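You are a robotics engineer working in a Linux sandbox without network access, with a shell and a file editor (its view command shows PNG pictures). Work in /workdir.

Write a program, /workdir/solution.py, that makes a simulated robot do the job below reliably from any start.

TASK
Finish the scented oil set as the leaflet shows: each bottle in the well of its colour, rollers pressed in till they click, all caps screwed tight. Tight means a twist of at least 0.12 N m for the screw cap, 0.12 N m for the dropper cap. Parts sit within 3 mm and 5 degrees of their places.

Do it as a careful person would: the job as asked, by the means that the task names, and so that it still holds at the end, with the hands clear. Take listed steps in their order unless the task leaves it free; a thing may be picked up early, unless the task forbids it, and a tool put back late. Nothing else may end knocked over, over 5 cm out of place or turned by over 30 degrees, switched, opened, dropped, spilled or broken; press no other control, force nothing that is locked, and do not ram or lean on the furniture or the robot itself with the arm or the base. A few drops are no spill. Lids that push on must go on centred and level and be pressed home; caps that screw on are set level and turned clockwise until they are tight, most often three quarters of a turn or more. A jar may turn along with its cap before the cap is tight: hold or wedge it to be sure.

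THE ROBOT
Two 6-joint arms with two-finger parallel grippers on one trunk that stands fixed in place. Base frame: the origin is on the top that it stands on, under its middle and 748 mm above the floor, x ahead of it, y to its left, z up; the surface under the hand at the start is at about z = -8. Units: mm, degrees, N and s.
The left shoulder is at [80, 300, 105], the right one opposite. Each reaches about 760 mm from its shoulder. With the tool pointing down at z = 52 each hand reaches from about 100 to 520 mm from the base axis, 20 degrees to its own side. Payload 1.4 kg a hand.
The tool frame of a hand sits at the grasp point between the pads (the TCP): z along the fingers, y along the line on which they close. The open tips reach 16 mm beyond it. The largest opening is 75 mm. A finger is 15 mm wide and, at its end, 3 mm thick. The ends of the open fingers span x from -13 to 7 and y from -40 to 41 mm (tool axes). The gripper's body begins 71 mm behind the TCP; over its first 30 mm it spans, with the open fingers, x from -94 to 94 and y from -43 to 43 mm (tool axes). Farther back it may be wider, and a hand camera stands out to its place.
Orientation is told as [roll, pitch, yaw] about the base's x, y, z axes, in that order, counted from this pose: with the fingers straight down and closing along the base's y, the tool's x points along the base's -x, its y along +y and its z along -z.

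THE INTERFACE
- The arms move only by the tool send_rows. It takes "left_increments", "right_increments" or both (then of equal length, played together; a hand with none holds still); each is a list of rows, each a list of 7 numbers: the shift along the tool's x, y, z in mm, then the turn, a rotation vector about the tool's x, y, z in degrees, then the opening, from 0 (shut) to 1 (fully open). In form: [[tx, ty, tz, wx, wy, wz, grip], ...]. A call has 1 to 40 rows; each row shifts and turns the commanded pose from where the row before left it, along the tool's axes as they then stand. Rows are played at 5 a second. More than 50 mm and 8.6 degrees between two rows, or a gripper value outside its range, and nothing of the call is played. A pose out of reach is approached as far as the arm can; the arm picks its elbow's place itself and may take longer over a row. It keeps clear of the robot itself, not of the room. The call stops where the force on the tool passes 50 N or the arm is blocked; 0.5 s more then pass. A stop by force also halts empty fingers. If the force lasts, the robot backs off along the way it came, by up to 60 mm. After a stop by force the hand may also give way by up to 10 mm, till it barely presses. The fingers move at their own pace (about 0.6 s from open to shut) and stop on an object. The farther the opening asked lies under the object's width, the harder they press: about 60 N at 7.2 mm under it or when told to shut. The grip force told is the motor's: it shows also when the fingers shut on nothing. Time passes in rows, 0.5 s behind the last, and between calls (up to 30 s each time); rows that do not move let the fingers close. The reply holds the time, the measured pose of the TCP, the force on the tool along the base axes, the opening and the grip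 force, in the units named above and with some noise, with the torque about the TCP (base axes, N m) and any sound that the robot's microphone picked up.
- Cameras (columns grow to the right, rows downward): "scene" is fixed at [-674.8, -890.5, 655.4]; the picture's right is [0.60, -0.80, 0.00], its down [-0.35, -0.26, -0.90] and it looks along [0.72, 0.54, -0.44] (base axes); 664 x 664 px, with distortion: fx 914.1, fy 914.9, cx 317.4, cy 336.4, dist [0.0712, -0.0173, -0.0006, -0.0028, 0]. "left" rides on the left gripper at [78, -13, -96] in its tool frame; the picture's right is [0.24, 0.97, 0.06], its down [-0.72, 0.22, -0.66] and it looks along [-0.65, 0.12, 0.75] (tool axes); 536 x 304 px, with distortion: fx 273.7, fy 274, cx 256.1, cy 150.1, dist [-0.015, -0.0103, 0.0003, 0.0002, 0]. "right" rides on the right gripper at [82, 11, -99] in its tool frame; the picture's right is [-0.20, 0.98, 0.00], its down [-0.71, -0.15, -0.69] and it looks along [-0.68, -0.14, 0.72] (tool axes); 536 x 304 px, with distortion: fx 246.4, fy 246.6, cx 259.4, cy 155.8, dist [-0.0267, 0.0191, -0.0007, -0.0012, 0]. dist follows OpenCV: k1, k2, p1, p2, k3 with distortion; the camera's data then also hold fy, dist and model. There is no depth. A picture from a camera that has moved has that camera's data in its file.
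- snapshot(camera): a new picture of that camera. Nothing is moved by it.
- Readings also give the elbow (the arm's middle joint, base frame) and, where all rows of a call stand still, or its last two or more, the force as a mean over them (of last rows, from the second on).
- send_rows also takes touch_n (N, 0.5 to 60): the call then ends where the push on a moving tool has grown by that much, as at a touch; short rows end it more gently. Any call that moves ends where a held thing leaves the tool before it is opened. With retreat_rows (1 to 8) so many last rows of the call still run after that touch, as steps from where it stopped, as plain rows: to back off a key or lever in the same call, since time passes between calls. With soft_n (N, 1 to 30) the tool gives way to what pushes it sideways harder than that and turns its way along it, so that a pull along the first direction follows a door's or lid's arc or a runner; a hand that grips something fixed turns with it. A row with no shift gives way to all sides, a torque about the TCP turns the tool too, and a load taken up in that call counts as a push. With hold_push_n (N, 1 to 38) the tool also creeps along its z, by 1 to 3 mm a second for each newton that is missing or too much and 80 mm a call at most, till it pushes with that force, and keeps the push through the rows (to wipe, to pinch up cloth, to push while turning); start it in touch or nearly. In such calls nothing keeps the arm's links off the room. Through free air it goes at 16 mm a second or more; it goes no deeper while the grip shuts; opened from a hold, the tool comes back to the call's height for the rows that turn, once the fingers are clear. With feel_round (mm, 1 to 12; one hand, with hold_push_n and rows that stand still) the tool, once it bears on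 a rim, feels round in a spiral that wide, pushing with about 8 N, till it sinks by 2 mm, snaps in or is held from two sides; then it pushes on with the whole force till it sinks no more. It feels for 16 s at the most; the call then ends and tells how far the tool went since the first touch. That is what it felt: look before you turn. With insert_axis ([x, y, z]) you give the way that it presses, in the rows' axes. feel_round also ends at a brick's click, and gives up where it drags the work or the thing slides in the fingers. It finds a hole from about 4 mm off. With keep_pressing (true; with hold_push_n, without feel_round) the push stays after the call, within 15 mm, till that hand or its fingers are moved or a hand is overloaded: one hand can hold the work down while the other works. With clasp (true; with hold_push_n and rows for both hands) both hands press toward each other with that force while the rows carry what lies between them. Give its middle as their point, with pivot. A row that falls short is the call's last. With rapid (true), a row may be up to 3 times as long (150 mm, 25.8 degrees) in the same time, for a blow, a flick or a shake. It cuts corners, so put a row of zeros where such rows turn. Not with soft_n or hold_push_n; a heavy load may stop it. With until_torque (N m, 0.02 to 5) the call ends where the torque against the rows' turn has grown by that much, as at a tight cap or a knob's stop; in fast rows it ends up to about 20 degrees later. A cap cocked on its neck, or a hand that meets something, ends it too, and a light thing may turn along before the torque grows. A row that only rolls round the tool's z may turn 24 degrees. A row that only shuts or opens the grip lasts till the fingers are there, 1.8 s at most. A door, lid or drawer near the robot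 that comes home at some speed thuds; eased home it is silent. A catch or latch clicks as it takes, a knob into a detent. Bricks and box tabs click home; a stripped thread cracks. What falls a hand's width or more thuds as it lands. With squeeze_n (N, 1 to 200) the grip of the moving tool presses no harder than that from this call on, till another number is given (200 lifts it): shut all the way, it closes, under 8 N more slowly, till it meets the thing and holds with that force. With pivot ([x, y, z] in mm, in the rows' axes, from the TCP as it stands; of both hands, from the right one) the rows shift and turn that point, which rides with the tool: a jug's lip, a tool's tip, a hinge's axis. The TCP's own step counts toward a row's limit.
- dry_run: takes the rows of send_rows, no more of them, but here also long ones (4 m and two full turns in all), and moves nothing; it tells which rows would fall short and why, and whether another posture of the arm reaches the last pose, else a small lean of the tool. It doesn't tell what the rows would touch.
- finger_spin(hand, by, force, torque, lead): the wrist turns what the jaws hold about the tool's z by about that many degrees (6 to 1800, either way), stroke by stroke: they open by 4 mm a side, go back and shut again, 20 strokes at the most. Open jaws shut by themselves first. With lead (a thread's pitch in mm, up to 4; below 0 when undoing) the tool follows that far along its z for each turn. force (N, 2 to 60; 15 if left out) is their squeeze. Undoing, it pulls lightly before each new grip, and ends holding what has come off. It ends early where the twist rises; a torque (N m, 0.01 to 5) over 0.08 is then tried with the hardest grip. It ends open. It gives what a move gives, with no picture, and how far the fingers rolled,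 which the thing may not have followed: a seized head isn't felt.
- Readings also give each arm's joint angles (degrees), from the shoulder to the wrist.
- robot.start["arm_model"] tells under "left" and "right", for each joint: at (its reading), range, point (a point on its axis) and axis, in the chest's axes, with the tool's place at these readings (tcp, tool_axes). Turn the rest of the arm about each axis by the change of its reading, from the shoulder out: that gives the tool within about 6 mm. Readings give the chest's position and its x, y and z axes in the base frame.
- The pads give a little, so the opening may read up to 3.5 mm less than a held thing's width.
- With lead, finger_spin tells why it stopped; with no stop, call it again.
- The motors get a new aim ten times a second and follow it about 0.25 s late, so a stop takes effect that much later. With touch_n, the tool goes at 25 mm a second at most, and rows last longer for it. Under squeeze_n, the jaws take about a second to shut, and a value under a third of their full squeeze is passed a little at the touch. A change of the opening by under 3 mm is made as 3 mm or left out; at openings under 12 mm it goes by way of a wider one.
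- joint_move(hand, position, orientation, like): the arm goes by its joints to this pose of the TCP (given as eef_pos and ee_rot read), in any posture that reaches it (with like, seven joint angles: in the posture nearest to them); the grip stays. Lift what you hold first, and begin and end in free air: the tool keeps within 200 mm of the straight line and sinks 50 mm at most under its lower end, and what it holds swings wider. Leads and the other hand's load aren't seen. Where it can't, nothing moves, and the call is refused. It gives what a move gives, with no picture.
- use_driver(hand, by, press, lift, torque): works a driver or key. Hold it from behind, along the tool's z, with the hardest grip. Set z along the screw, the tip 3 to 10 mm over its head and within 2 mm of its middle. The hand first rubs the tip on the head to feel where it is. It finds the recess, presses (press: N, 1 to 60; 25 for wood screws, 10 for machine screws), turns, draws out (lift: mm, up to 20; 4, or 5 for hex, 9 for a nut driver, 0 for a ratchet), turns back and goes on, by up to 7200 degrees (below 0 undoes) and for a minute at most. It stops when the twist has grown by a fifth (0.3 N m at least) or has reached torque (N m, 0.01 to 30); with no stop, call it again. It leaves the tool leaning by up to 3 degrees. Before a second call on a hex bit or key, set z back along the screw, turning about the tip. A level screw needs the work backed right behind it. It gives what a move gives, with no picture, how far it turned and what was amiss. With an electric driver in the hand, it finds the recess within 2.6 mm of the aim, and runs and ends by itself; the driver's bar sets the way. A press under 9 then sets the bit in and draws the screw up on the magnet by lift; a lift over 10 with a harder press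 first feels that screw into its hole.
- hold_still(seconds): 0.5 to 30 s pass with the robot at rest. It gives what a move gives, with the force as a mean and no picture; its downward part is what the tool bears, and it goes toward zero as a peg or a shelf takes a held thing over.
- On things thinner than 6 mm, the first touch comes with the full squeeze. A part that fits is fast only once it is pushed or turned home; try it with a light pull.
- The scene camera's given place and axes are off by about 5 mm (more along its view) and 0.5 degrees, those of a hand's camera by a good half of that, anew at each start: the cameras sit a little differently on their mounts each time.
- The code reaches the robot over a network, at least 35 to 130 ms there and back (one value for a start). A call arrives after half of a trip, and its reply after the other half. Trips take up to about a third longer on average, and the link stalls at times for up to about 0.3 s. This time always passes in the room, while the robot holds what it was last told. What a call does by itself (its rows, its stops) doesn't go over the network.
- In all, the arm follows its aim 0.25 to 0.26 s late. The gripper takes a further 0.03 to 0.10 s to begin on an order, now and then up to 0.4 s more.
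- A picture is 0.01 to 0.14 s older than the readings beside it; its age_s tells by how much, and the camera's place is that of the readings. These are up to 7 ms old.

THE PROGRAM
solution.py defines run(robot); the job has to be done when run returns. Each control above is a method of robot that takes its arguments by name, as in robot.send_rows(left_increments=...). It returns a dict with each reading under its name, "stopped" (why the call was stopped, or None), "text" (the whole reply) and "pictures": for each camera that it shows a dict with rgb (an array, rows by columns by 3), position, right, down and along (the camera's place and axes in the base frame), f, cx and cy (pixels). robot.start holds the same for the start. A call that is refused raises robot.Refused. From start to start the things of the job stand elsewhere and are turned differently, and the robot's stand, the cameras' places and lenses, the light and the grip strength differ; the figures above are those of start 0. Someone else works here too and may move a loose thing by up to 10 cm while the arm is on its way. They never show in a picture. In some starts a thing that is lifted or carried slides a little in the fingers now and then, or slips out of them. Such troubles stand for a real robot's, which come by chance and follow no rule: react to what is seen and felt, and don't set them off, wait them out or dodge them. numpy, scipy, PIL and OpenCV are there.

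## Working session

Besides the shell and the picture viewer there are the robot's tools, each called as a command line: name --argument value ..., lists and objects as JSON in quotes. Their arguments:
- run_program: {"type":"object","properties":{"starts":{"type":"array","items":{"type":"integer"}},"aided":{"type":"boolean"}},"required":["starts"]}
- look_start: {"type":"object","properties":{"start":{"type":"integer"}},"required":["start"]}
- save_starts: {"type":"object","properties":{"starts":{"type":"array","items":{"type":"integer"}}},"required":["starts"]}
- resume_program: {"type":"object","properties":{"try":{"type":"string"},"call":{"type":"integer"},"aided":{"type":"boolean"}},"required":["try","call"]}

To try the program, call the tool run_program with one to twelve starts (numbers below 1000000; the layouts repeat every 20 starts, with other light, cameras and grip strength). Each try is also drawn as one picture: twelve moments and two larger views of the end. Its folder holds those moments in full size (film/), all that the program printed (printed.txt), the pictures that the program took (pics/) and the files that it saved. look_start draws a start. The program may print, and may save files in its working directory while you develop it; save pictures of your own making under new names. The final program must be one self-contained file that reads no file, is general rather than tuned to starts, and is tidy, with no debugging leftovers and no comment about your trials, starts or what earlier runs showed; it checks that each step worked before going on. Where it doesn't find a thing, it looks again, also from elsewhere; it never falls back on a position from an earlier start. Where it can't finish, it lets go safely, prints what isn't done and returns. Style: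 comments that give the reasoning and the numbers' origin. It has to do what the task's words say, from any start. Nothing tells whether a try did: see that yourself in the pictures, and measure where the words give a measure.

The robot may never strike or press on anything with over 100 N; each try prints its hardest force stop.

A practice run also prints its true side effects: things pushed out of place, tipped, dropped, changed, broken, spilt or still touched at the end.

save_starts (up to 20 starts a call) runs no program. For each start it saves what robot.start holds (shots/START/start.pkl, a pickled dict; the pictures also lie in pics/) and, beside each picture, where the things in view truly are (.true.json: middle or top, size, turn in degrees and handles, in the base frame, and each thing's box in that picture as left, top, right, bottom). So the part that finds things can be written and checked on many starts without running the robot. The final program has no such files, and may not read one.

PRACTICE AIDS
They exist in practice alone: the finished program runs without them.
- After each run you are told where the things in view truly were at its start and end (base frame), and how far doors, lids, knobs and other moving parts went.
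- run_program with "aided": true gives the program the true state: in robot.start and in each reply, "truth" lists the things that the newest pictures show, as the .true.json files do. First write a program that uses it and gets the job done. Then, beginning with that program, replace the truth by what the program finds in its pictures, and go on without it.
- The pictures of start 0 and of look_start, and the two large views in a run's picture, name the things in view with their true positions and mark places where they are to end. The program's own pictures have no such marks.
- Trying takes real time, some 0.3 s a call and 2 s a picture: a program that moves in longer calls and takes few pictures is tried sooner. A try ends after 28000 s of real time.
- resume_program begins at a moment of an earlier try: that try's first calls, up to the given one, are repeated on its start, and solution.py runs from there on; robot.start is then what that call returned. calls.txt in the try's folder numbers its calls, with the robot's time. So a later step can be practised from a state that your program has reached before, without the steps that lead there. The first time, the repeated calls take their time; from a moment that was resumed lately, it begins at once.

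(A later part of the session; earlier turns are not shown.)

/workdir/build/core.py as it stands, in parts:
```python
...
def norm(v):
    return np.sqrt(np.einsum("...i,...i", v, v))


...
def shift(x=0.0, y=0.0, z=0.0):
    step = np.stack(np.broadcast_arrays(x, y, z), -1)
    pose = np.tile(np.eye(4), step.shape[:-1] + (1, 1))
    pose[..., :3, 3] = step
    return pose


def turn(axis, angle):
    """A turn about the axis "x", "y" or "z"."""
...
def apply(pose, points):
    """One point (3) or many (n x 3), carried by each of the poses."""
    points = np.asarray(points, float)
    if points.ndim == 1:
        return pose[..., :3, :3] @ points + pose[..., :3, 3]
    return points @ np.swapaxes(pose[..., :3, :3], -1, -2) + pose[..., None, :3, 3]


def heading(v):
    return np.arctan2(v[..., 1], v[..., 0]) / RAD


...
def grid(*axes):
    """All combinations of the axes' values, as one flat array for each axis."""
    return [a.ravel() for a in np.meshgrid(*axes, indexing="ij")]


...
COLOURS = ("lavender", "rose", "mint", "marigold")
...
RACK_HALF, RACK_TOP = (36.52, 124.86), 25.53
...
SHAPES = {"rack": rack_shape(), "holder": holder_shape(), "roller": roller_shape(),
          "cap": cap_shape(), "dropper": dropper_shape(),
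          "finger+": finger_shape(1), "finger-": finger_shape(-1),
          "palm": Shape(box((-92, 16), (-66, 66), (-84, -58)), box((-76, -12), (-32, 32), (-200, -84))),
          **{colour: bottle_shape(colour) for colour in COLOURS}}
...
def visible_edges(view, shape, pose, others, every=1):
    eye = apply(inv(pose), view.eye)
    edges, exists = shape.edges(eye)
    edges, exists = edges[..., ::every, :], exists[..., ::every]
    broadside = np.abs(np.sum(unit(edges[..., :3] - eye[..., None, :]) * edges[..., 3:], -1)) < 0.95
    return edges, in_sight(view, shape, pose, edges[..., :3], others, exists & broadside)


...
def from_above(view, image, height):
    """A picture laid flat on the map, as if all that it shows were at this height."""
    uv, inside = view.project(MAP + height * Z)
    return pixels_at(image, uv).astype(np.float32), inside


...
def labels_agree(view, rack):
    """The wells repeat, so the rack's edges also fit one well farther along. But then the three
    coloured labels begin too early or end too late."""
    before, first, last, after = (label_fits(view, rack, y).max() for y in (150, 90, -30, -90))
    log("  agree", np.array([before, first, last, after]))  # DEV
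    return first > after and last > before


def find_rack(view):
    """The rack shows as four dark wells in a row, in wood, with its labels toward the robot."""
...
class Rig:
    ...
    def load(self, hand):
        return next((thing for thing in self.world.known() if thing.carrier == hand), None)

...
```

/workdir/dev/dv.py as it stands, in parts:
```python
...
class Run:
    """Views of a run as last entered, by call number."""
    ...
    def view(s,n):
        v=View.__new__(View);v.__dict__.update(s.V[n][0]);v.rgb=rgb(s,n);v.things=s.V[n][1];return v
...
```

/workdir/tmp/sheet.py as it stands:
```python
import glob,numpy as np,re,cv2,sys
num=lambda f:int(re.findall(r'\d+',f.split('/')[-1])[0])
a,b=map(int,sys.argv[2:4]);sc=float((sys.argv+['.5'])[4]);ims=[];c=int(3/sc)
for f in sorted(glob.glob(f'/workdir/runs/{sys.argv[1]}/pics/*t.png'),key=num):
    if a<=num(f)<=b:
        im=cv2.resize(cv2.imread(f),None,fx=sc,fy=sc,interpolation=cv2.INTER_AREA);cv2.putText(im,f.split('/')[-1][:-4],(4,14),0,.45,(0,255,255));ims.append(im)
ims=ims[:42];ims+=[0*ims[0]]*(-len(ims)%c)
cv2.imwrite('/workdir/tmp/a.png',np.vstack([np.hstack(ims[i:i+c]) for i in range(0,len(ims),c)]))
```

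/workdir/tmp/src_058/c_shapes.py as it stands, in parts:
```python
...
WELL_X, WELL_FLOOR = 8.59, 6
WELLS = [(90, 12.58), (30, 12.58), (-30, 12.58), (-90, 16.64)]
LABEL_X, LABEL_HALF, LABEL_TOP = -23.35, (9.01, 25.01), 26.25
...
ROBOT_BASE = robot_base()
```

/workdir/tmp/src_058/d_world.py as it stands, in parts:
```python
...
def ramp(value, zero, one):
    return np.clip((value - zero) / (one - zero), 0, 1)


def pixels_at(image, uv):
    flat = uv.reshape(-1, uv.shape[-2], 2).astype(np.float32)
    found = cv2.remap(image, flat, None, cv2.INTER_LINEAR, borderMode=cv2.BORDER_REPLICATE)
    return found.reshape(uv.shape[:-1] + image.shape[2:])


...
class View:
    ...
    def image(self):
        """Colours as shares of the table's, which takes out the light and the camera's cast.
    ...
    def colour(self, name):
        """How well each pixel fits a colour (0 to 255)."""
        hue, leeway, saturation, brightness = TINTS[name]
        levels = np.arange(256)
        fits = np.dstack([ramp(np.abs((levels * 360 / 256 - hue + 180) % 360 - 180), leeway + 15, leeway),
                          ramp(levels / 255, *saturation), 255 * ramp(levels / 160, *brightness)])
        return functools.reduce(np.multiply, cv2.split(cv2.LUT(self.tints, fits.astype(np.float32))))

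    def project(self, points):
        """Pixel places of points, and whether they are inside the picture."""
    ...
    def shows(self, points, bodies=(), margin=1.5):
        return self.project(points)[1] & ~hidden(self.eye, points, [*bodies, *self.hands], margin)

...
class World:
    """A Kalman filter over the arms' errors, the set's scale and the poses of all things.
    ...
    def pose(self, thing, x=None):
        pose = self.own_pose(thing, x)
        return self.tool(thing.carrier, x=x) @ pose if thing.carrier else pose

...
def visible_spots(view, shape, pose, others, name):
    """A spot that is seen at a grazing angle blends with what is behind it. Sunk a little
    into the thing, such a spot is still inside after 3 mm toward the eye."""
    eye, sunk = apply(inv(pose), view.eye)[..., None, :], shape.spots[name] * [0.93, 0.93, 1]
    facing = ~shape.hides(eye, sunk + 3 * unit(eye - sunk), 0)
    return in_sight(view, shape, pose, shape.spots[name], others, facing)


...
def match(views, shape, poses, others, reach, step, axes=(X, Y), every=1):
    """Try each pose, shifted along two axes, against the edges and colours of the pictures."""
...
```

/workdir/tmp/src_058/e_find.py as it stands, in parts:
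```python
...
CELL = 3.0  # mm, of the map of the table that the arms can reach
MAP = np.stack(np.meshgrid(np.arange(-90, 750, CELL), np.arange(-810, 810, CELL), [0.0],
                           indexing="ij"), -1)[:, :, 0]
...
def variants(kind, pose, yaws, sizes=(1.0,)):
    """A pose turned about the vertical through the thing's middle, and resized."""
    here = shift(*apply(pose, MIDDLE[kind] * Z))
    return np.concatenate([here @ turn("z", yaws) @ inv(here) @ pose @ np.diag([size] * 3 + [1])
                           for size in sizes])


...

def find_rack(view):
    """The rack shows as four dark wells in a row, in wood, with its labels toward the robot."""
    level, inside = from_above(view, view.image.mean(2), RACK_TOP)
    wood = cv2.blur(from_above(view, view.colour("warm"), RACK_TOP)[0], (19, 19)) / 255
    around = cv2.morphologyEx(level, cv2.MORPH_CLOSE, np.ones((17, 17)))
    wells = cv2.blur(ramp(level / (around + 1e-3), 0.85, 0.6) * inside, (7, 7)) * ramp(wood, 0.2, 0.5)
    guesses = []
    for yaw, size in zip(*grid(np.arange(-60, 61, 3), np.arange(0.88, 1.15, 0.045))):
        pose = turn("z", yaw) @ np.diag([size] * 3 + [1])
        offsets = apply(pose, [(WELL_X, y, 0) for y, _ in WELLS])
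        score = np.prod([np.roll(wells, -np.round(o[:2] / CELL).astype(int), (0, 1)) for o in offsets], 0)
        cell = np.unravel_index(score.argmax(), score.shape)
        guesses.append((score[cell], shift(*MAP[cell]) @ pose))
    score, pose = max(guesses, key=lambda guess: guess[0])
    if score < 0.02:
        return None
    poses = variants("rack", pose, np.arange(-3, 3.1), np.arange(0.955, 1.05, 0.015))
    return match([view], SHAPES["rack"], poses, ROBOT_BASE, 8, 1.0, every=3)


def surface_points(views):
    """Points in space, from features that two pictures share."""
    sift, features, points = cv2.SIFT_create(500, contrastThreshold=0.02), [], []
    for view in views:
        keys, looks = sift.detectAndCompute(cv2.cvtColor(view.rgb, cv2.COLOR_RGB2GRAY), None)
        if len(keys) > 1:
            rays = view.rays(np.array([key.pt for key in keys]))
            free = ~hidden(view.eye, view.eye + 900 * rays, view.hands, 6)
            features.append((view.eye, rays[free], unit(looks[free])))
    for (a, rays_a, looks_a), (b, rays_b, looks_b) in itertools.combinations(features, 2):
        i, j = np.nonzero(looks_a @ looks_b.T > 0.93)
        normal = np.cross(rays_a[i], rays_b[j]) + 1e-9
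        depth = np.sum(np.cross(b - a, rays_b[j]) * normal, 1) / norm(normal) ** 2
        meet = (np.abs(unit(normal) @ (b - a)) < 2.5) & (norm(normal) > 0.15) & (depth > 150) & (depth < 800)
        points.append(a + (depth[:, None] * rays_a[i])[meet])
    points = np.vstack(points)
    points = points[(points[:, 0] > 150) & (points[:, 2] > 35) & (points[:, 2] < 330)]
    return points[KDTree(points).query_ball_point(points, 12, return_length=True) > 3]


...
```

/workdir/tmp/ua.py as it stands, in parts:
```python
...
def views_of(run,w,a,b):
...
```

```bash
cd /workdir && cat > tmp/rk.py <<'E'
import sys;sys.path[:0]=['/workdir/tmp']
from ua import *
LOG=[];core.log=lambda *a:LOG.append(a)
w=World(pickle.load(open('/workdir/shots/532/start.pkl','rb')))
V=views_of('058_start532',w,25,200);ims=[]
for v in V:
    f=find_rack(v)
    if f: print(v.k,np.round([f.score,f.edges,f.colour,f.count],2),f.pose[:2,3].round(),round(heading(f.pose[:3,0])),round(norm(f.pose[:3,0]),3),labels_agree(v,f.pose),LOG[-1][1])
    if v.k in(29,41,102,116):
        level, inside = from_above(v, v.image.mean(2), RACK_TOP)
        wood = cv2.blur(from_above(v, v.colour("warm"), RACK_TOP)[0], (19, 19)) / 255
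        around = cv2.morphologyEx(level, cv2.MORPH_CLOSE, np.ones((17, 17)))
        wells = cv2.blur(ramp(level / (around + 1e-3), 0.85, 0.6) * inside, (7, 7)) * ramp(wood, 0.2, 0.5)
        c=lambda m:cv2.resize(np.clip(m[90:165,305:437]*255,0,255).astype(np.uint8),(536,304))
        ims.append(np.hstack([v.rgb[...,::-1],cv2.cvtColor(v.colour('warm'),8),cv2.cvtColor(c(wells),8)]))
cv2.imwrite('/workdir/tmp/a.png',np.vstack(ims))
E
python3 tmp/rk.py 2>&1 | tail -20; grep -n "def colour" -B32 -A22 src/d_world.py | sed -n 1,90p
```

```text
[ WARN:0@9.142] global loadsave.cpp:1063 imwrite_ Unsupported depth image for selected encoder is fallbacked to CV_8U.
31 [  0.24   0.24   1.   115.  ] [517. 285.] 7 1.105 False [0. 0. 0. 0.]
33 [ 0.25  0.25  1.   69.  ] [502. 304.] 5 1.122 False [0.25 0.25 0.   0.  ]
41 [  0.22   0.22   1.   105.  ] [573. 308.] 3 0.925 False [0.25 0.01 0.   0.  ]
43 [  0.22   0.22   1.   115.  ] [542. 340.] 4 1.138 False [0. 0. 0. 0.]
45 [ 0.19  0.19  1.   74.  ] [532. 326.] 3 1.122 False [0.   0.   0.19 0.25]
59 [0. 0. 1. 0.] [733. 334.] -3 0.84 False [0.25 0.25 0.25 0.25]
104 [  0.2   0.2   1.  102. ] [536. 294.] 1 1.122 False [0. 0. 0. 0.]
106 [  0.23   0.23   1.   115.  ] [511. 289.] 7 1.088 False [0.12 0.   0.   0.  ]
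108 [ 0.22  0.22  1.   55.  ] [517. 278.] 9 0.867 False [0.25 0.25 0.08 0.  ]
118 [  0.22   0.22   1.   109.  ] [548. 348.] 4 1.155 False [0.21 0.   0.   0.  ]
120 [  0.22   0.22   1.   115.  ] [535. 334.] 5 1.138 False [0. 0. 0. 0.]
122 [ 0.22  0.22  1.   71.  ] [533. 380.] 3 0.84 False [0.   0.   0.07 0.25]
133 [0. 0. 1. 0.] [733. 316.] -3 0.84 False [0.25 0.25 0.25 0.25]
152 [  0.22   0.22   1.   116.  ] [614. 622.] -15 0.84 False [0.17 0.   0.   0.  ]
44-    @kept_awhile
45-    def image(self):
46-        """Colours as shares of the table's, which takes out the light and the camera's cast.
47-        The table is the brighter part of what is smooth and nearly grey."""
48-        image = cv2.GaussianBlur(self.rgb.astype(np.float32), (0, 0), 0.7)
49-        small = image[::4, ::4].reshape(-1, 3)
50-        small = small[small.min(1) > 0.55 * small.max(1)]
51-        level = small.mean(1)
52-        return image / np.median(small[level >= 0.7 * np.percentile(level, 90)], 0)
53-
54-    @kept_awhile
55-    def slopes(self):
56-        return [cv2.Sobel(self.image, -1, *order, scale=1 / 8) for order in ((1, 0), (0, 1))]
57-
58-    @property
59-    def busy(self):
60-        return cv2.magnitude(*(cv2.cvtColor(slope, cv2.COLOR_RGB2GRAY) for slope in self.slopes))
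61-
62-    @functools.cached_property
63-    def edge_maps(self):
64-        """For eight directions across an edge, how much each pixel looks like one (0 to 255)."""
65-        maps = []
66-        for angle in np.arange(8) * np.pi / 8:
67-            strength = edge_strength(*self.slopes, np.cos(angle), np.sin(angle))
68-            crest = strength / (cv2.dilate(strength, np.ones((3, 3))) + 1e-6)
69-            maps.append(255 * crest ** 2 * strength ** 2 / (strength ** 2 + 0.025 ** 2))
70-        return np.array(maps, np.uint8)
71-
72-    @functools.cached_property
73-    def tints(self):
74-        return cv2.cvtColor(cv2.convertScaleAbs(self.image, alpha=160), cv2.COLOR_RGB2HSV_FULL)
75-
76:    def colour(self, name):
77-        """How well each pixel fits a colour (0 to 255)."""
78-        hue, leeway, saturation, brightness = TINTS[name]
79-        levels = np.arange(256)
80-        fits = np.dstack([ramp(np.abs((levels * 360 / 256 - hue + 180) % 360 - 180), leeway + 15, leeway),
81-                          ramp(levels / 255, *saturation), 255 * ramp(levels / 160, *brightness)])
82-        return functools.reduce(np.multiply, cv2.split(cv2.LUT(self.tints, fits.astype(np.float32))))
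83-
84-    def project(self, points):
85-        """Pixel places of points, and whether they are inside the picture."""
86-        local = apply(inv(self.pose), points)
87-        x, y = np.moveaxis(local[..., :2] / np.maximum(local[..., 2:], 1), -1, 0)
88-        k1, k2, p1, p2, k3 = self.distortion
89-        r2 = np.minimum(x * x + y * y, 3)  # the lens model folds back outside the picture
90-        bulge = 1 + r2 * (k1 + r2 * (k2 + r2 * k3))
91-        uv = np.stack([x * bulge + 2 * p1 * x * y + p2 * (r2 + 2 * x * x),
92-                       y * bulge + 2 * p2 * x * y + p1 * (r2 + 2 * y * y)], -1)
93-        uv = uv * self.focal + self.centre
94-        return uv, (local[..., 2] > 20) & (r2 < 3) & np.all((uv > 3) & (uv < self.size - 4), -1)
95-
96-    def shows(self, points, bodies=(), margin=1.5):
97-        return self.project(points)[1] & ~hidden(self.eye, points, [*bodies, *self.hands], margin)
98-
```

View /workdir/tmp/a.png

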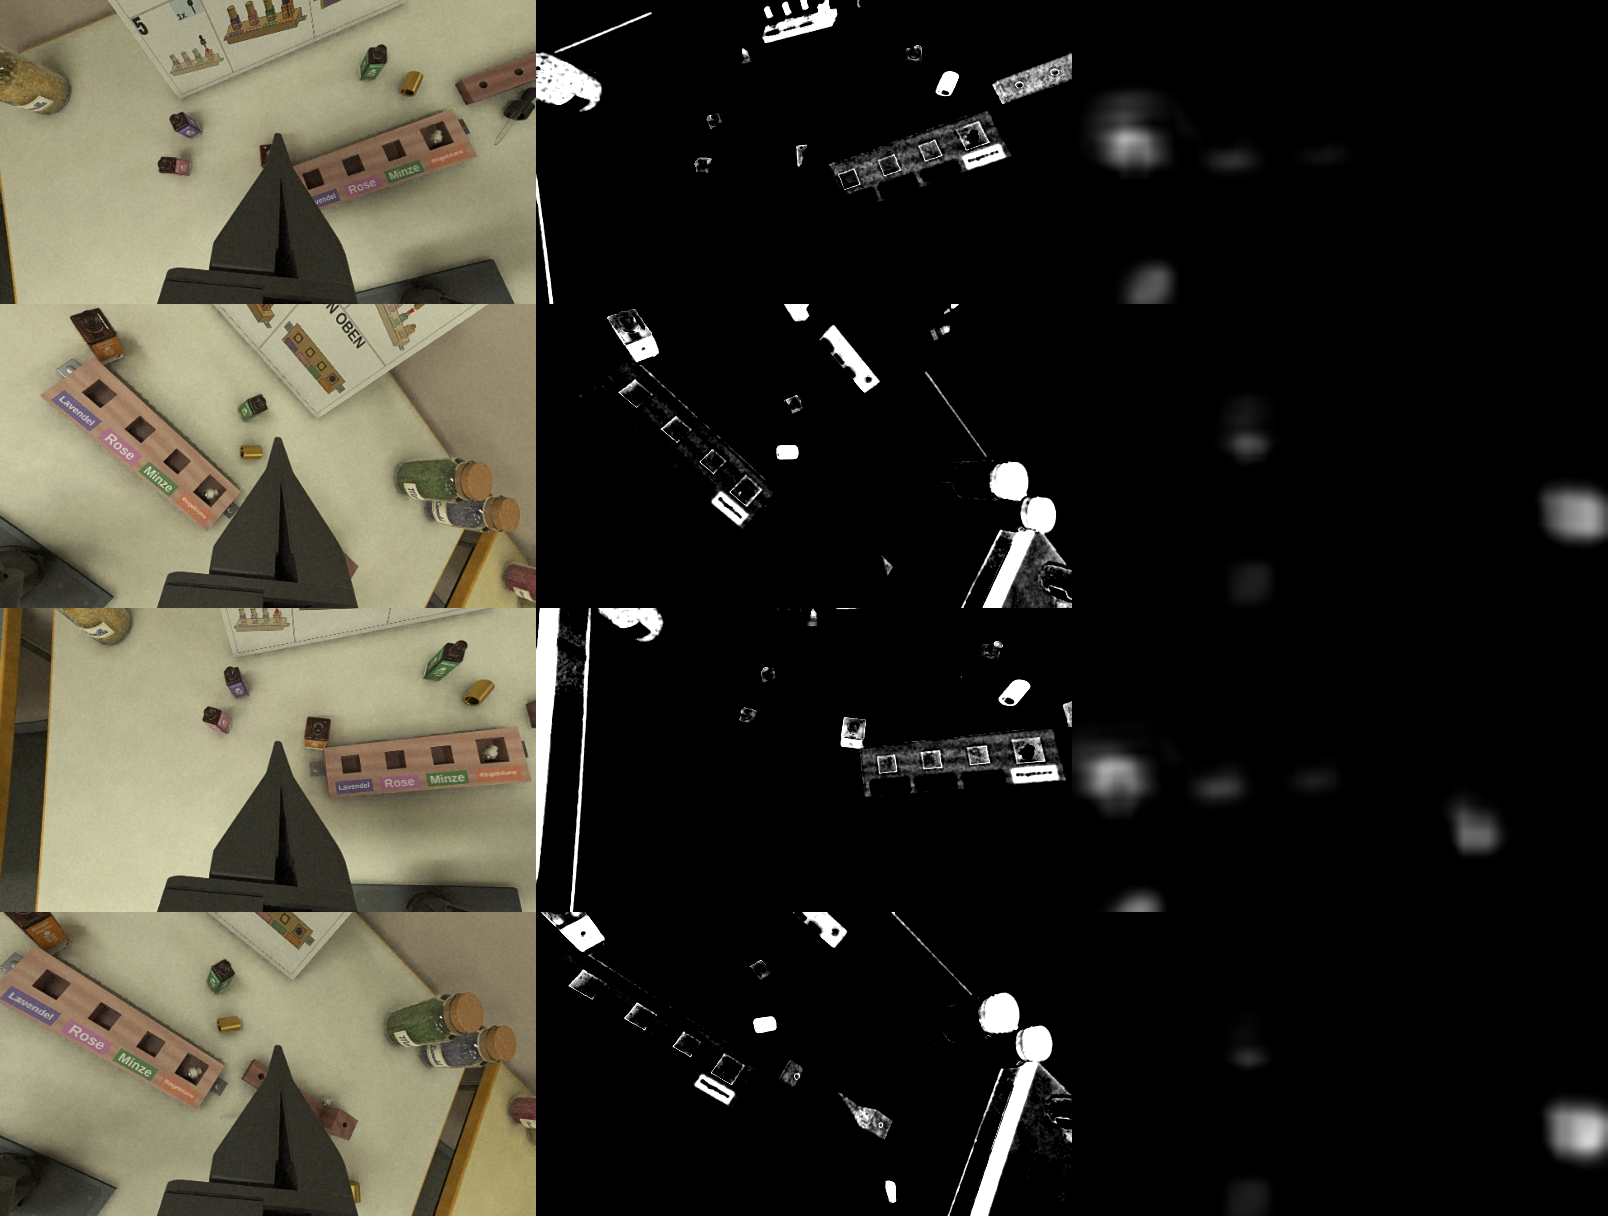

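```bash
cd /workdir && grep -n "TINTS" -B3 -A6 src/d_world.py | sed -n 1,14p; grep -n '"warm"' src/*.py | cut -c1-170; cat > tmp/hue.py <<'E'
import sys;sys.path[:0]=['/workdir/build','/workdir/dev']
from go import *
core.log=lambda *a:None
D={}
for d in sorted(glob.glob('/workdir/runs/0[2345]*_start*')):
    if os.path.exists(d+'/views.pkl') and not os.path.exists(d+'/from.txt'): D[d.split('start')[-1]]=d
out={}
for s,d in list(D.items())[int(sys.argv[1])::2]:
    try: R=Run(d)
    except Exception: continue
    P=collections.defaultdict(list)
    for n in [k for k in sorted(R.V) if 110<k<300][::4]:
        try: v=R.view(n)
        except Exception: continue
        B=[(SHAPES[k],p) for k,p,c in v.things]
        for k,p,c in v.things:
            o=[b for b in B if b[1] is not p]
            if k=='rack': q=apply(p,np.stack(grid([8,28],[60,0,-58],[RACK_TOP]),1));q=q[v.shows(q,o)]
            elif k in COLOURS or k in('cap','holder'):
                nm=k if k in COLOURS else list(SHAPES[k].spots)[0];q=apply(p,SHAPES[k].spots[nm])[visible_spots(v,SHAPES[k],p,o+v.hands,nm)]
            else: continue
            if len(q)>3: P[k].append(np.median(pixels_at(v.image,v.project(q)[0]),0))
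    out[s]={k:cv2.cvtColor(np.median(x,0)[None,None].astype(np.float32),cv2.COLOR_RGB2HSV)[0,0] for k,x in P.items()}
pickle.dump(out,open(f'/workdir/tmp/hue{sys.argv[1]}.pkl','wb'))
E
(timeout 550 python3 tmp/hue.py 0 2>&1 | tail -3 &) ; timeout 550 python3 tmp/hue.py 1 2>&1 | tail -3; sleep 15; python3 - <<'E'
import pickle,numpy as np
o={};[o.update(pickle.load(open(f'/workdir/tmp/hue{i}.pkl','rb'))) for i in(0,1)]
for k in('rack','holder','cap','marigold','rose','lavender','mint'):
    a=np.array([v[k] for v in o.values() if k in v]);c={'rose':335,'lavender':265,'mint':140}.get(k,30);a[:,0]=(a[:,0]-c+180)%360-180+c
    print(k,len(a),*[f'{np.percentile(a[:,j],[0,10,50,90,100]).round(2 if j else 0)} sd{a[:,j].std():.2f}' for j in range(3)])
E
```

```text
3-# ----------------------------------------------------------------------------------------
4-# Colours: hue with its leeway in degrees, then saturation and brightness (the table's is 1),
5-# each as the value that doesn't fit at all and the value that fits fully.
6:TINTS = {"dark": (0, 180, (-1, 0), (0.65, 0.42)), "black": (0, 180, (0.5, 0.3), (0.6, 0.45)),
7-         "white": (0, 180, (0.28, 0.16), (0.45, 0.65)), "pale": (0, 180, (0.36, 0.22), (0.3, 0.48)),
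8-         "warm": (35, 28, (0.2, 0.35), (0.2, 0.35)),
9-         "lavender": (272, 21, (0.12, 0.27), (0.25, 0.4)), "rose": (340, 21, (0.12, 0.27), (0.25, 0.4)),
10-         "mint": (127, 38, (0.12, 0.27), (0.25, 0.4)), "marigold": (30, 17, (0.12, 0.27), (0.25, 0.4))}
11-
12-
--
75-
76-    def colour(self, name):
77-        """How well each pixel fits a colour (0 to 255)."""
src/c_shapes.py:155:    shape.spots["warm"] = np.stack(grid([-11, 11], np.arange(-50, 90, 12), [BAR_TOP]), 1)
src/c_shapes.py:195:    shape.spots["warm"] = np.vstack([circle(CAP_RADIUS, z, 10) for z in (4, 15, 26)] + [circle(5, CAP_LENGTH, 8)])
src/d_world.py:8:         "warm": (35, 28, (0.2, 0.35), (0.2, 0.35)),
src/e_find.py:8:LOOKS = {"table": ("white", 0, 0), "holder": ("warm", 16, 45), "roller": ("white", 8, 15),
src/e_find.py:9:         "cap": ("warm", 12, 21), "dropper": ("black", 12, 21), **{name: (name, 30, 24) for name in COLOURS}}
src/e_find.py:63:    wood = cv2.blur(from_above(view, view.colour("warm"), RACK_TOP)[0], (19, 19)) / 255
rack 80 [ 4. 20. 38. 48. 54.] sd10.70 [0.17 0.32 0.43 0.55 0.64] sd0.10 [0.67 0.78 0.95 1.09 1.22] sd0.12
holder 80 [ 4. 18. 35. 44. 48.] sd10.14 [0.22 0.39 0.52 0.67 0.83] sd0.11 [0.47 0.57 0.68 0.82 0.97] sd0.10
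cap 80 [34. 38. 40. 44. 48.] sd2.57 [0.38 0.44 0.52 0.59 0.65] sd0.06 [0.6  0.68 0.74 0.83 0.89] sd0.06
marigold 68 [26. 28. 32. 36. 39.] sd2.97 [0.54 0.64 0.76 0.86 0.94] sd0.08 [0.57 0.66 0.77 0.92 1.11] sd0.11
rose 80 [328. 336. 344. 353. 365.] sd6.36 [0.31 0.34 0.38 0.42 0.46] sd0.03 [0.58 0.66 0.74 0.89 1.  ] sd0.09
lavender 79 [257. 263. 268. 273. 287.] sd4.77 [0.22 0.31 0.35 0.39 0.48] sd0.04 [0.39 0.47 0.58 0.66 0.77] sd0.08
mint 80 [107. 112. 123. 132. 134.] sd6.92 [0.22 0.3  0.34 0.38 0.43] sd0.04 [0.37 0.43 0.51 0.57 0.61] sd0.06
```

```bash
cd /workdir && python3 - <<'E'
p='src/d_world.py';s=open(p).read()
s=s.replace('''"warm": (35, 28, (0.2, 0.35), (0.2, 0.35)),''','''"gold": (35, 28, (0.2, 0.35), (0.2, 0.35)), "wood": (25, 40, (0.1, 0.22), (0.2, 0.35)),''').replace('"rose": (340, 21','"rose": (343, 21')
open(p,'w').write(s)
p='src/c_shapes.py';s=open(p).read()
s=s.replace('shape.spots["warm"] = np.stack','shape.spots["wood"] = np.stack').replace('spots["warm"]','spots["gold"]');open(p,'w').write(s)
p='src/e_find.py';s=open(p).read()
s=s.replace('"holder": ("warm"','"holder": ("wood"').replace('"cap": ("warm"','"cap": ("gold"')
old=s[s.index("def find_rack("):s.index("def surface_points(")]
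new='''def find_rack(view):
    """The rack shows as four dark wells in a row, with coloured labels toward the robot.
    Its wood doesn't tell: that comes in all shades from pink to yellow."""
    level, inside = from_above(view, view.image.mean(2), RACK_TOP)
    around = cv2.morphologyEx(level, cv2.MORPH_CLOSE, np.ones((17, 17)))
    wells = cv2.blur(ramp(level / (around + 1e-3), 0.85, 0.6) * inside, (7, 7))
    coloured = from_above(view, np.max([view.colour(name) for name in COLOURS[:3]], 0), RACK_TOP)[0]
    labels = np.sqrt(0.1 + cv2.blur(coloured * inside, (7, 7)) / 255)  # the fingers may hide one
    marks = [(wells, WELL_X, y) for y, _ in WELLS] + [(labels, LABEL_X, y) for y, _ in WELLS[:3]]
    guesses = []
    for yaw, size in zip(*grid(np.arange(-60, 61, 3), np.arange(0.88, 1.15, 0.045))):
        pose = turn("z", yaw) @ np.diag([size] * 3 + [1])
        score = np.prod([np.roll(fit, -np.round(pose[:2, :2] @ spot / CELL).astype(int), (0, 1))
                         for fit, *spot in marks], 0)
        cell = np.unravel_index(score.argmax(), score.shape)
        guesses.append((score[cell], shift(*MAP[cell]) @ pose))
    score, pose = max(guesses, key=lambda guess: guess[0])
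    if score < 0.01:
        return None
    poses = variants("rack", pose, np.arange(-3, 3.1), np.arange(0.955, 1.05, 0.015))
    return match([view], SHAPES["rack"], poses, ROBOT_BASE, 8, 1.0, every=3)


'''
s=s.replace(old,new);open(p,'w').write(s)
E
grep -n warm src/*.py; ./build.sh; sed -i '/if v.k in/,$d' tmp/rk.py; python3 tmp/rk.py 2>&1 | tail -20; grep -c . runs/058_start533/calls.txt; python3 - <<'E'
import itertools
L=[l.split() for l in open('/workdir/runs/058_start533/calls.txt')]
print([(g[0][0],len(g)) for k,g in ((k,list(g)) for k,g in itertools.groupby(L,key=lambda w:w[3])) if k=='send_rows' and len(g)>15])
E
ls runs/058_start533/pics | sed 's/_.*//' | sort -n | tail -1
```

```text
106 [  0.17   0.17   1.   115.  ] [534. 262.] 3 0.84 False [0. 0. 0. 0.]
108 [ 0.29  0.29  1.   52.  ] [522. 276.] 5 0.84 False [0.25 0.25 0.06 0.  ]
111 [ 0.16  0.16  1.   95.  ] [306.  24.] 32 0.92 True [0.25 0.12 0.35 0.08]
113 [0. 0. 1. 0.] [733.  61.] -3 0.84 False [0.25 0.25 0.25 0.25]
116 [  0.59   0.59   1.   109.  ] [288. 333.] 4 1.088 True [0.25 0.95 0.66 0.53]
118 [ 0.53  0.53  1.   97.  ] [279. 327.] 5 1.061 True [0.   1.   0.53 0.31]
120 [  0.22   0.22   1.   116.  ] [553. 299.] 3 0.883 False [0. 0. 0. 0.]
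122 [ 0.22  0.22  1.   75.  ] [533. 380.] 3 0.84 False [0.   0.   0.07 0.25]
133 [0. 0. 1. 0.] [733. 316.] -3 0.84 False [0.25 0.25 0.25 0.25]
138 [  0.23   0.23   1.   116.  ] [344. -55.] 2 0.84 True [0.14 0.71 0.63 0.35]
141 [  0.27   0.27   1.   107.  ] [290. 114.] 3 0.967 True [0.25 0.15 0.38 0.  ]
143 [  0.21   0.21   1.   106.  ] [298.  86.] 3 1.055 False [0.23 0.6  0.   0.  ]
145 [ 0.1  0.1  1.  12. ] [ 239. -212.] -13 0.985 False [0.   0.19 0.25 0.25]
147 [0. 0. 1. 0.] [733. 121.] -3 0.84 False [0.25 0.25 0.25 0.25]
149 [ 0.24  0.24  1.   70.  ] [314. 173.] 8 1.122 False [0.32 0.59 0.   0.22]
152 [  0.26   0.26   1.   116.  ] [621. 650.] -17 0.92 False [0.07 0.19 0.   0.  ]
154 [  0.19   0.19   1.   116.  ] [733. -88.] -6 1.055 False [0.   0.03 0.05 0.21]
156 [ 0.26  0.26  1.   42.  ] [ 678. -101.] -37 1.088 False [0.25 0.25 0.24 0.  ]
158 [0.06 0.06 1.   9.  ] [ 368. -367.] -13 1.055 False [0.25 0.25 0.25 0.15]
160 [ 0.06  0.06  1.   10.  ] [ 323. -478.] -27 1.055 False [0.25 0.25 0.25 0.15]
1219
[('219', 20), ('264', 22), ('314', 19), ('364', 18), ('416', 16), ('447', 19), ('501', 16), ('531', 19), ('621', 16), ('651', 19), ('703', 16), ('734', 100), ('946', 25), ('985', 98)]
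1280
```

```bash
cd /workdir && cat > tmp/rk2.py <<'E'
import sys;sys.path[:0]=['/workdir/build','/workdir/dev']
from go import *
core.log=lambda *a:None
D={}
for d in sorted(glob.glob('/workdir/runs/0[2345]*_start*')):
    if os.path.exists(d+'/views.pkl') and not os.path.exists(d+'/from.txt'): D[d.split('start')[-1]]=d
for s,d in list(D.items())[int(sys.argv[1])::2]:
    try: R=Run(d);pose=[p for k,p,c in R.V[max(R.V)][1] if k=='rack'][0]
    except Exception: continue
    good,bad=[],[0]
    for i,n in enumerate(k for k in sorted(R.V) if 21<k<85):
        v=R.view(n);m=visible_edges(v,SHAPES['rack'],pose,v.hands+ROBOT_BASE,3)[1].sum()
        if m<40 and i%6: continue
        f=find_rack(v)
        if f and labels_agree(v,f.pose): (good if norm((f.pose-pose)[:3,3])<20 else bad).append(round(float(f.score),2))
    print(s,sum(g>.45 for g in good),max(good+[0]),max(bad),flush=True)
E
(nohup python3 tmp/rk2.py 0 > tmp/rk0.txt 2>&1 &); (nohup python3 tmp/rk2.py 1 > tmp/rk1.txt 2>&1 &); python3 tmp/sheet.py 058_start533 880 975 .5
```

```text
(no output)
```

View /workdir/tmp/a.png

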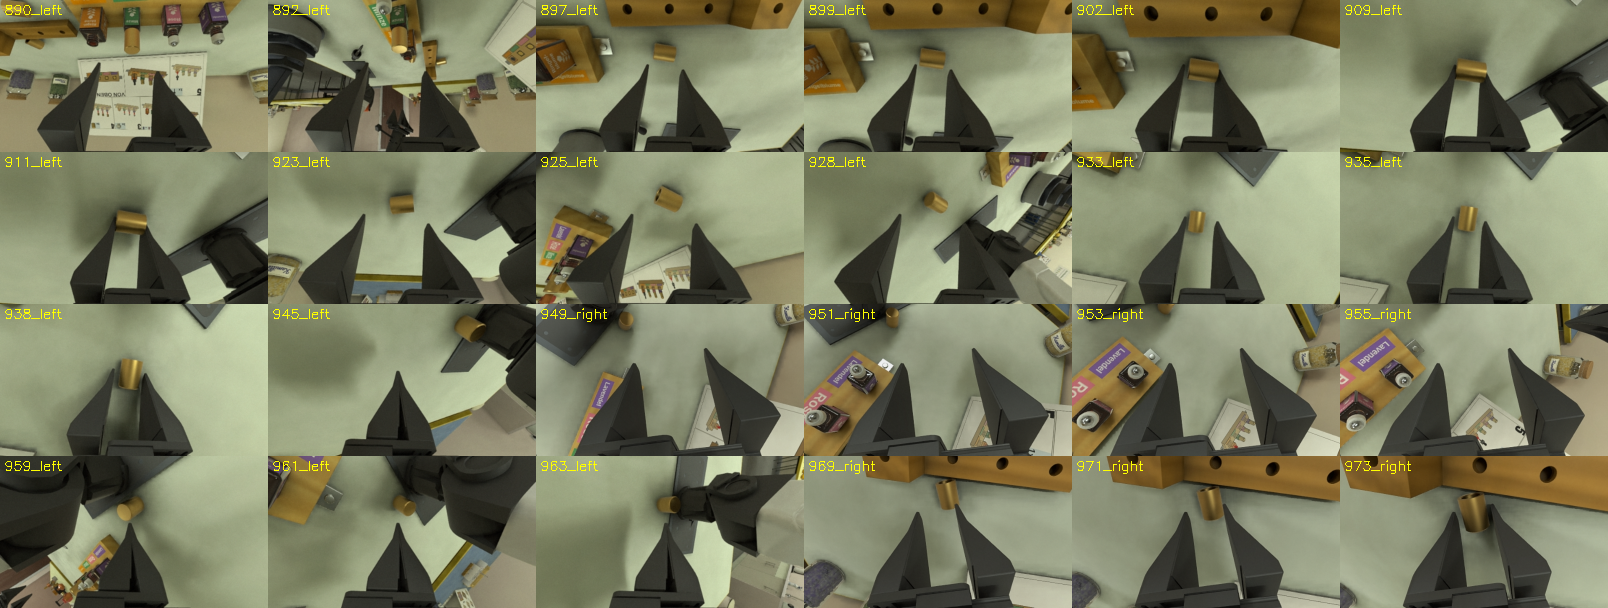

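```bash
cd /workdir && cat tmp/rk0.txt tmp/rk1.txt | cut -c1-100 | head -120; ps aux | grep rk.py | head -3; wc -l src/*.py
```

```text
0 5 0.72 0
3 5 0.6 0
1 8 0.72 0
16 7 0.7 0
5 6 0.71 0
4 5 0.63 0
agent    21221  0.0  0.0   4320  2648 ?        S    13:26   0:00 grep rk.py
   113 src/a_head.py
   219 src/b_arm.py
   250 src/c_shapes.py
   490 src/d_world.py
   357 src/e_find.py
   287 src/f_rig.py
   272 src/g_survey.py
   222 src/h_plan.py
   373 src/i_skill.py
   118 src/j_fasten.py
   280 src/k_job.py
  2981 total
```

```bash
cd /workdir && diff -r tmp/src_058 src | head -120
```

```text
diff -r tmp/src_058/c_shapes.py src/c_shapes.py
155c155
<     shape.spots["warm"] = np.stack(grid([-11, 11], np.arange(-50, 90, 12), [BAR_TOP]), 1)
---
>     shape.spots["wood"] = np.stack(grid([-11, 11], np.arange(-50, 90, 12), [BAR_TOP]), 1)
195c195
<     shape.spots["warm"] = np.vstack([circle(CAP_RADIUS, z, 10) for z in (4, 15, 26)] + [circle(5, CAP_LENGTH, 8)])
---
>     shape.spots["gold"] = np.vstack([circle(CAP_RADIUS, z, 10) for z in (4, 15, 26)] + [circle(5, CAP_LENGTH, 8)])
diff -r tmp/src_058/d_world.py src/d_world.py
8,9c8,9
<          "warm": (35, 28, (0.2, 0.35), (0.2, 0.35)),
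<          "lavender": (272, 21, (0.12, 0.27), (0.25, 0.4)), "rose": (340, 21, (0.12, 0.27), (0.25, 0.4)),
---
>          "gold": (35, 28, (0.2, 0.35), (0.2, 0.35)), "wood": (25, 40, (0.1, 0.22), (0.2, 0.35)),
>          "lavender": (272, 21, (0.12, 0.27), (0.25, 0.4)), "rose": (343, 21, (0.12, 0.27), (0.25, 0.4)),
diff -r tmp/src_058/e_find.py src/e_find.py
8,9c8,9
< LOOKS = {"table": ("white", 0, 0), "holder": ("warm", 16, 45), "roller": ("white", 8, 15),
<          "cap": ("warm", 12, 21), "dropper": ("black", 12, 21), **{name: (name, 30, 24) for name in COLOURS}}
---
> LOOKS = {"table": ("white", 0, 0), "holder": ("wood", 16, 45), "roller": ("white", 8, 15),
>          "cap": ("gold", 12, 21), "dropper": ("black", 12, 21), **{name: (name, 30, 24) for name in COLOURS}}
61c61,62
<     """The rack shows as four dark wells in a row, in wood, with its labels toward the robot."""
---
>     """The rack shows as four dark wells in a row, with coloured labels toward the robot.
>     Its wood doesn't tell: that comes in all shades from pink to yellow."""
63d63
<     wood = cv2.blur(from_above(view, view.colour("warm"), RACK_TOP)[0], (19, 19)) / 255
65c65,68
<     wells = cv2.blur(ramp(level / (around + 1e-3), 0.85, 0.6) * inside, (7, 7)) * ramp(wood, 0.2, 0.5)
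---
>     wells = cv2.blur(ramp(level / (around + 1e-3), 0.85, 0.6) * inside, (7, 7))
>     coloured = from_above(view, np.max([view.colour(name) for name in COLOURS[:3]], 0), RACK_TOP)[0]
>     labels = np.sqrt(0.1 + cv2.blur(coloured * inside, (7, 7)) / 255)  # the fingers may hide one
>     marks = [(wells, WELL_X, y) for y, _ in WELLS] + [(labels, LABEL_X, y) for y, _ in WELLS[:3]]
69,70c72,73
<         offsets = apply(pose, [(WELL_X, y, 0) for y, _ in WELLS])
<         score = np.prod([np.roll(wells, -np.round(o[:2] / CELL).astype(int), (0, 1)) for o in offsets], 0)
---
>         score = np.prod([np.roll(fit, -np.round(pose[:2, :2] @ spot / CELL).astype(int), (0, 1))
>                          for fit, *spot in marks], 0)
74c77
<     if score < 0.02:
---
>     if score < 0.01:
```

```bash
cd /workdir && ps aux | grep python | head -5; cat tmp/rk2.py | head -60; nproc
```

```text
agent    21255  0.0  0.0   4320  2684 ?        S    13:26   0:00 grep python
import sys;sys.path[:0]=['/workdir/build','/workdir/dev']
from go import *
core.log=lambda *a:None
D={}
for d in sorted(glob.glob('/workdir/runs/0[2345]*_start*')):
    if os.path.exists(d+'/views.pkl') and not os.path.exists(d+'/from.txt'): D[d.split('start')[-1]]=d
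for s,d in list(D.items())[int(sys.argv[1])::2]:
    try: R=Run(d);pose=[p for k,p,c in R.V[max(R.V)][1] if k=='rack'][0]
    except Exception: continue
    good,bad=[],[0]
    for i,n in enumerate(k for k in sorted(R.V) if 21<k<85):
        v=R.view(n);m=visible_edges(v,SHAPES['rack'],pose,v.hands+ROBOT_BASE,3)[1].sum()
        if m<40 and i%6: continue
        f=find_rack(v)
        if f and labels_agree(v,f.pose): (good if norm((f.pose-pose)[:3,3])<20 else bad).append(round(float(f.score),2))
    print(s,sum(g>.45 for g in good),max(good+[0]),max(bad),flush=True)
2
```

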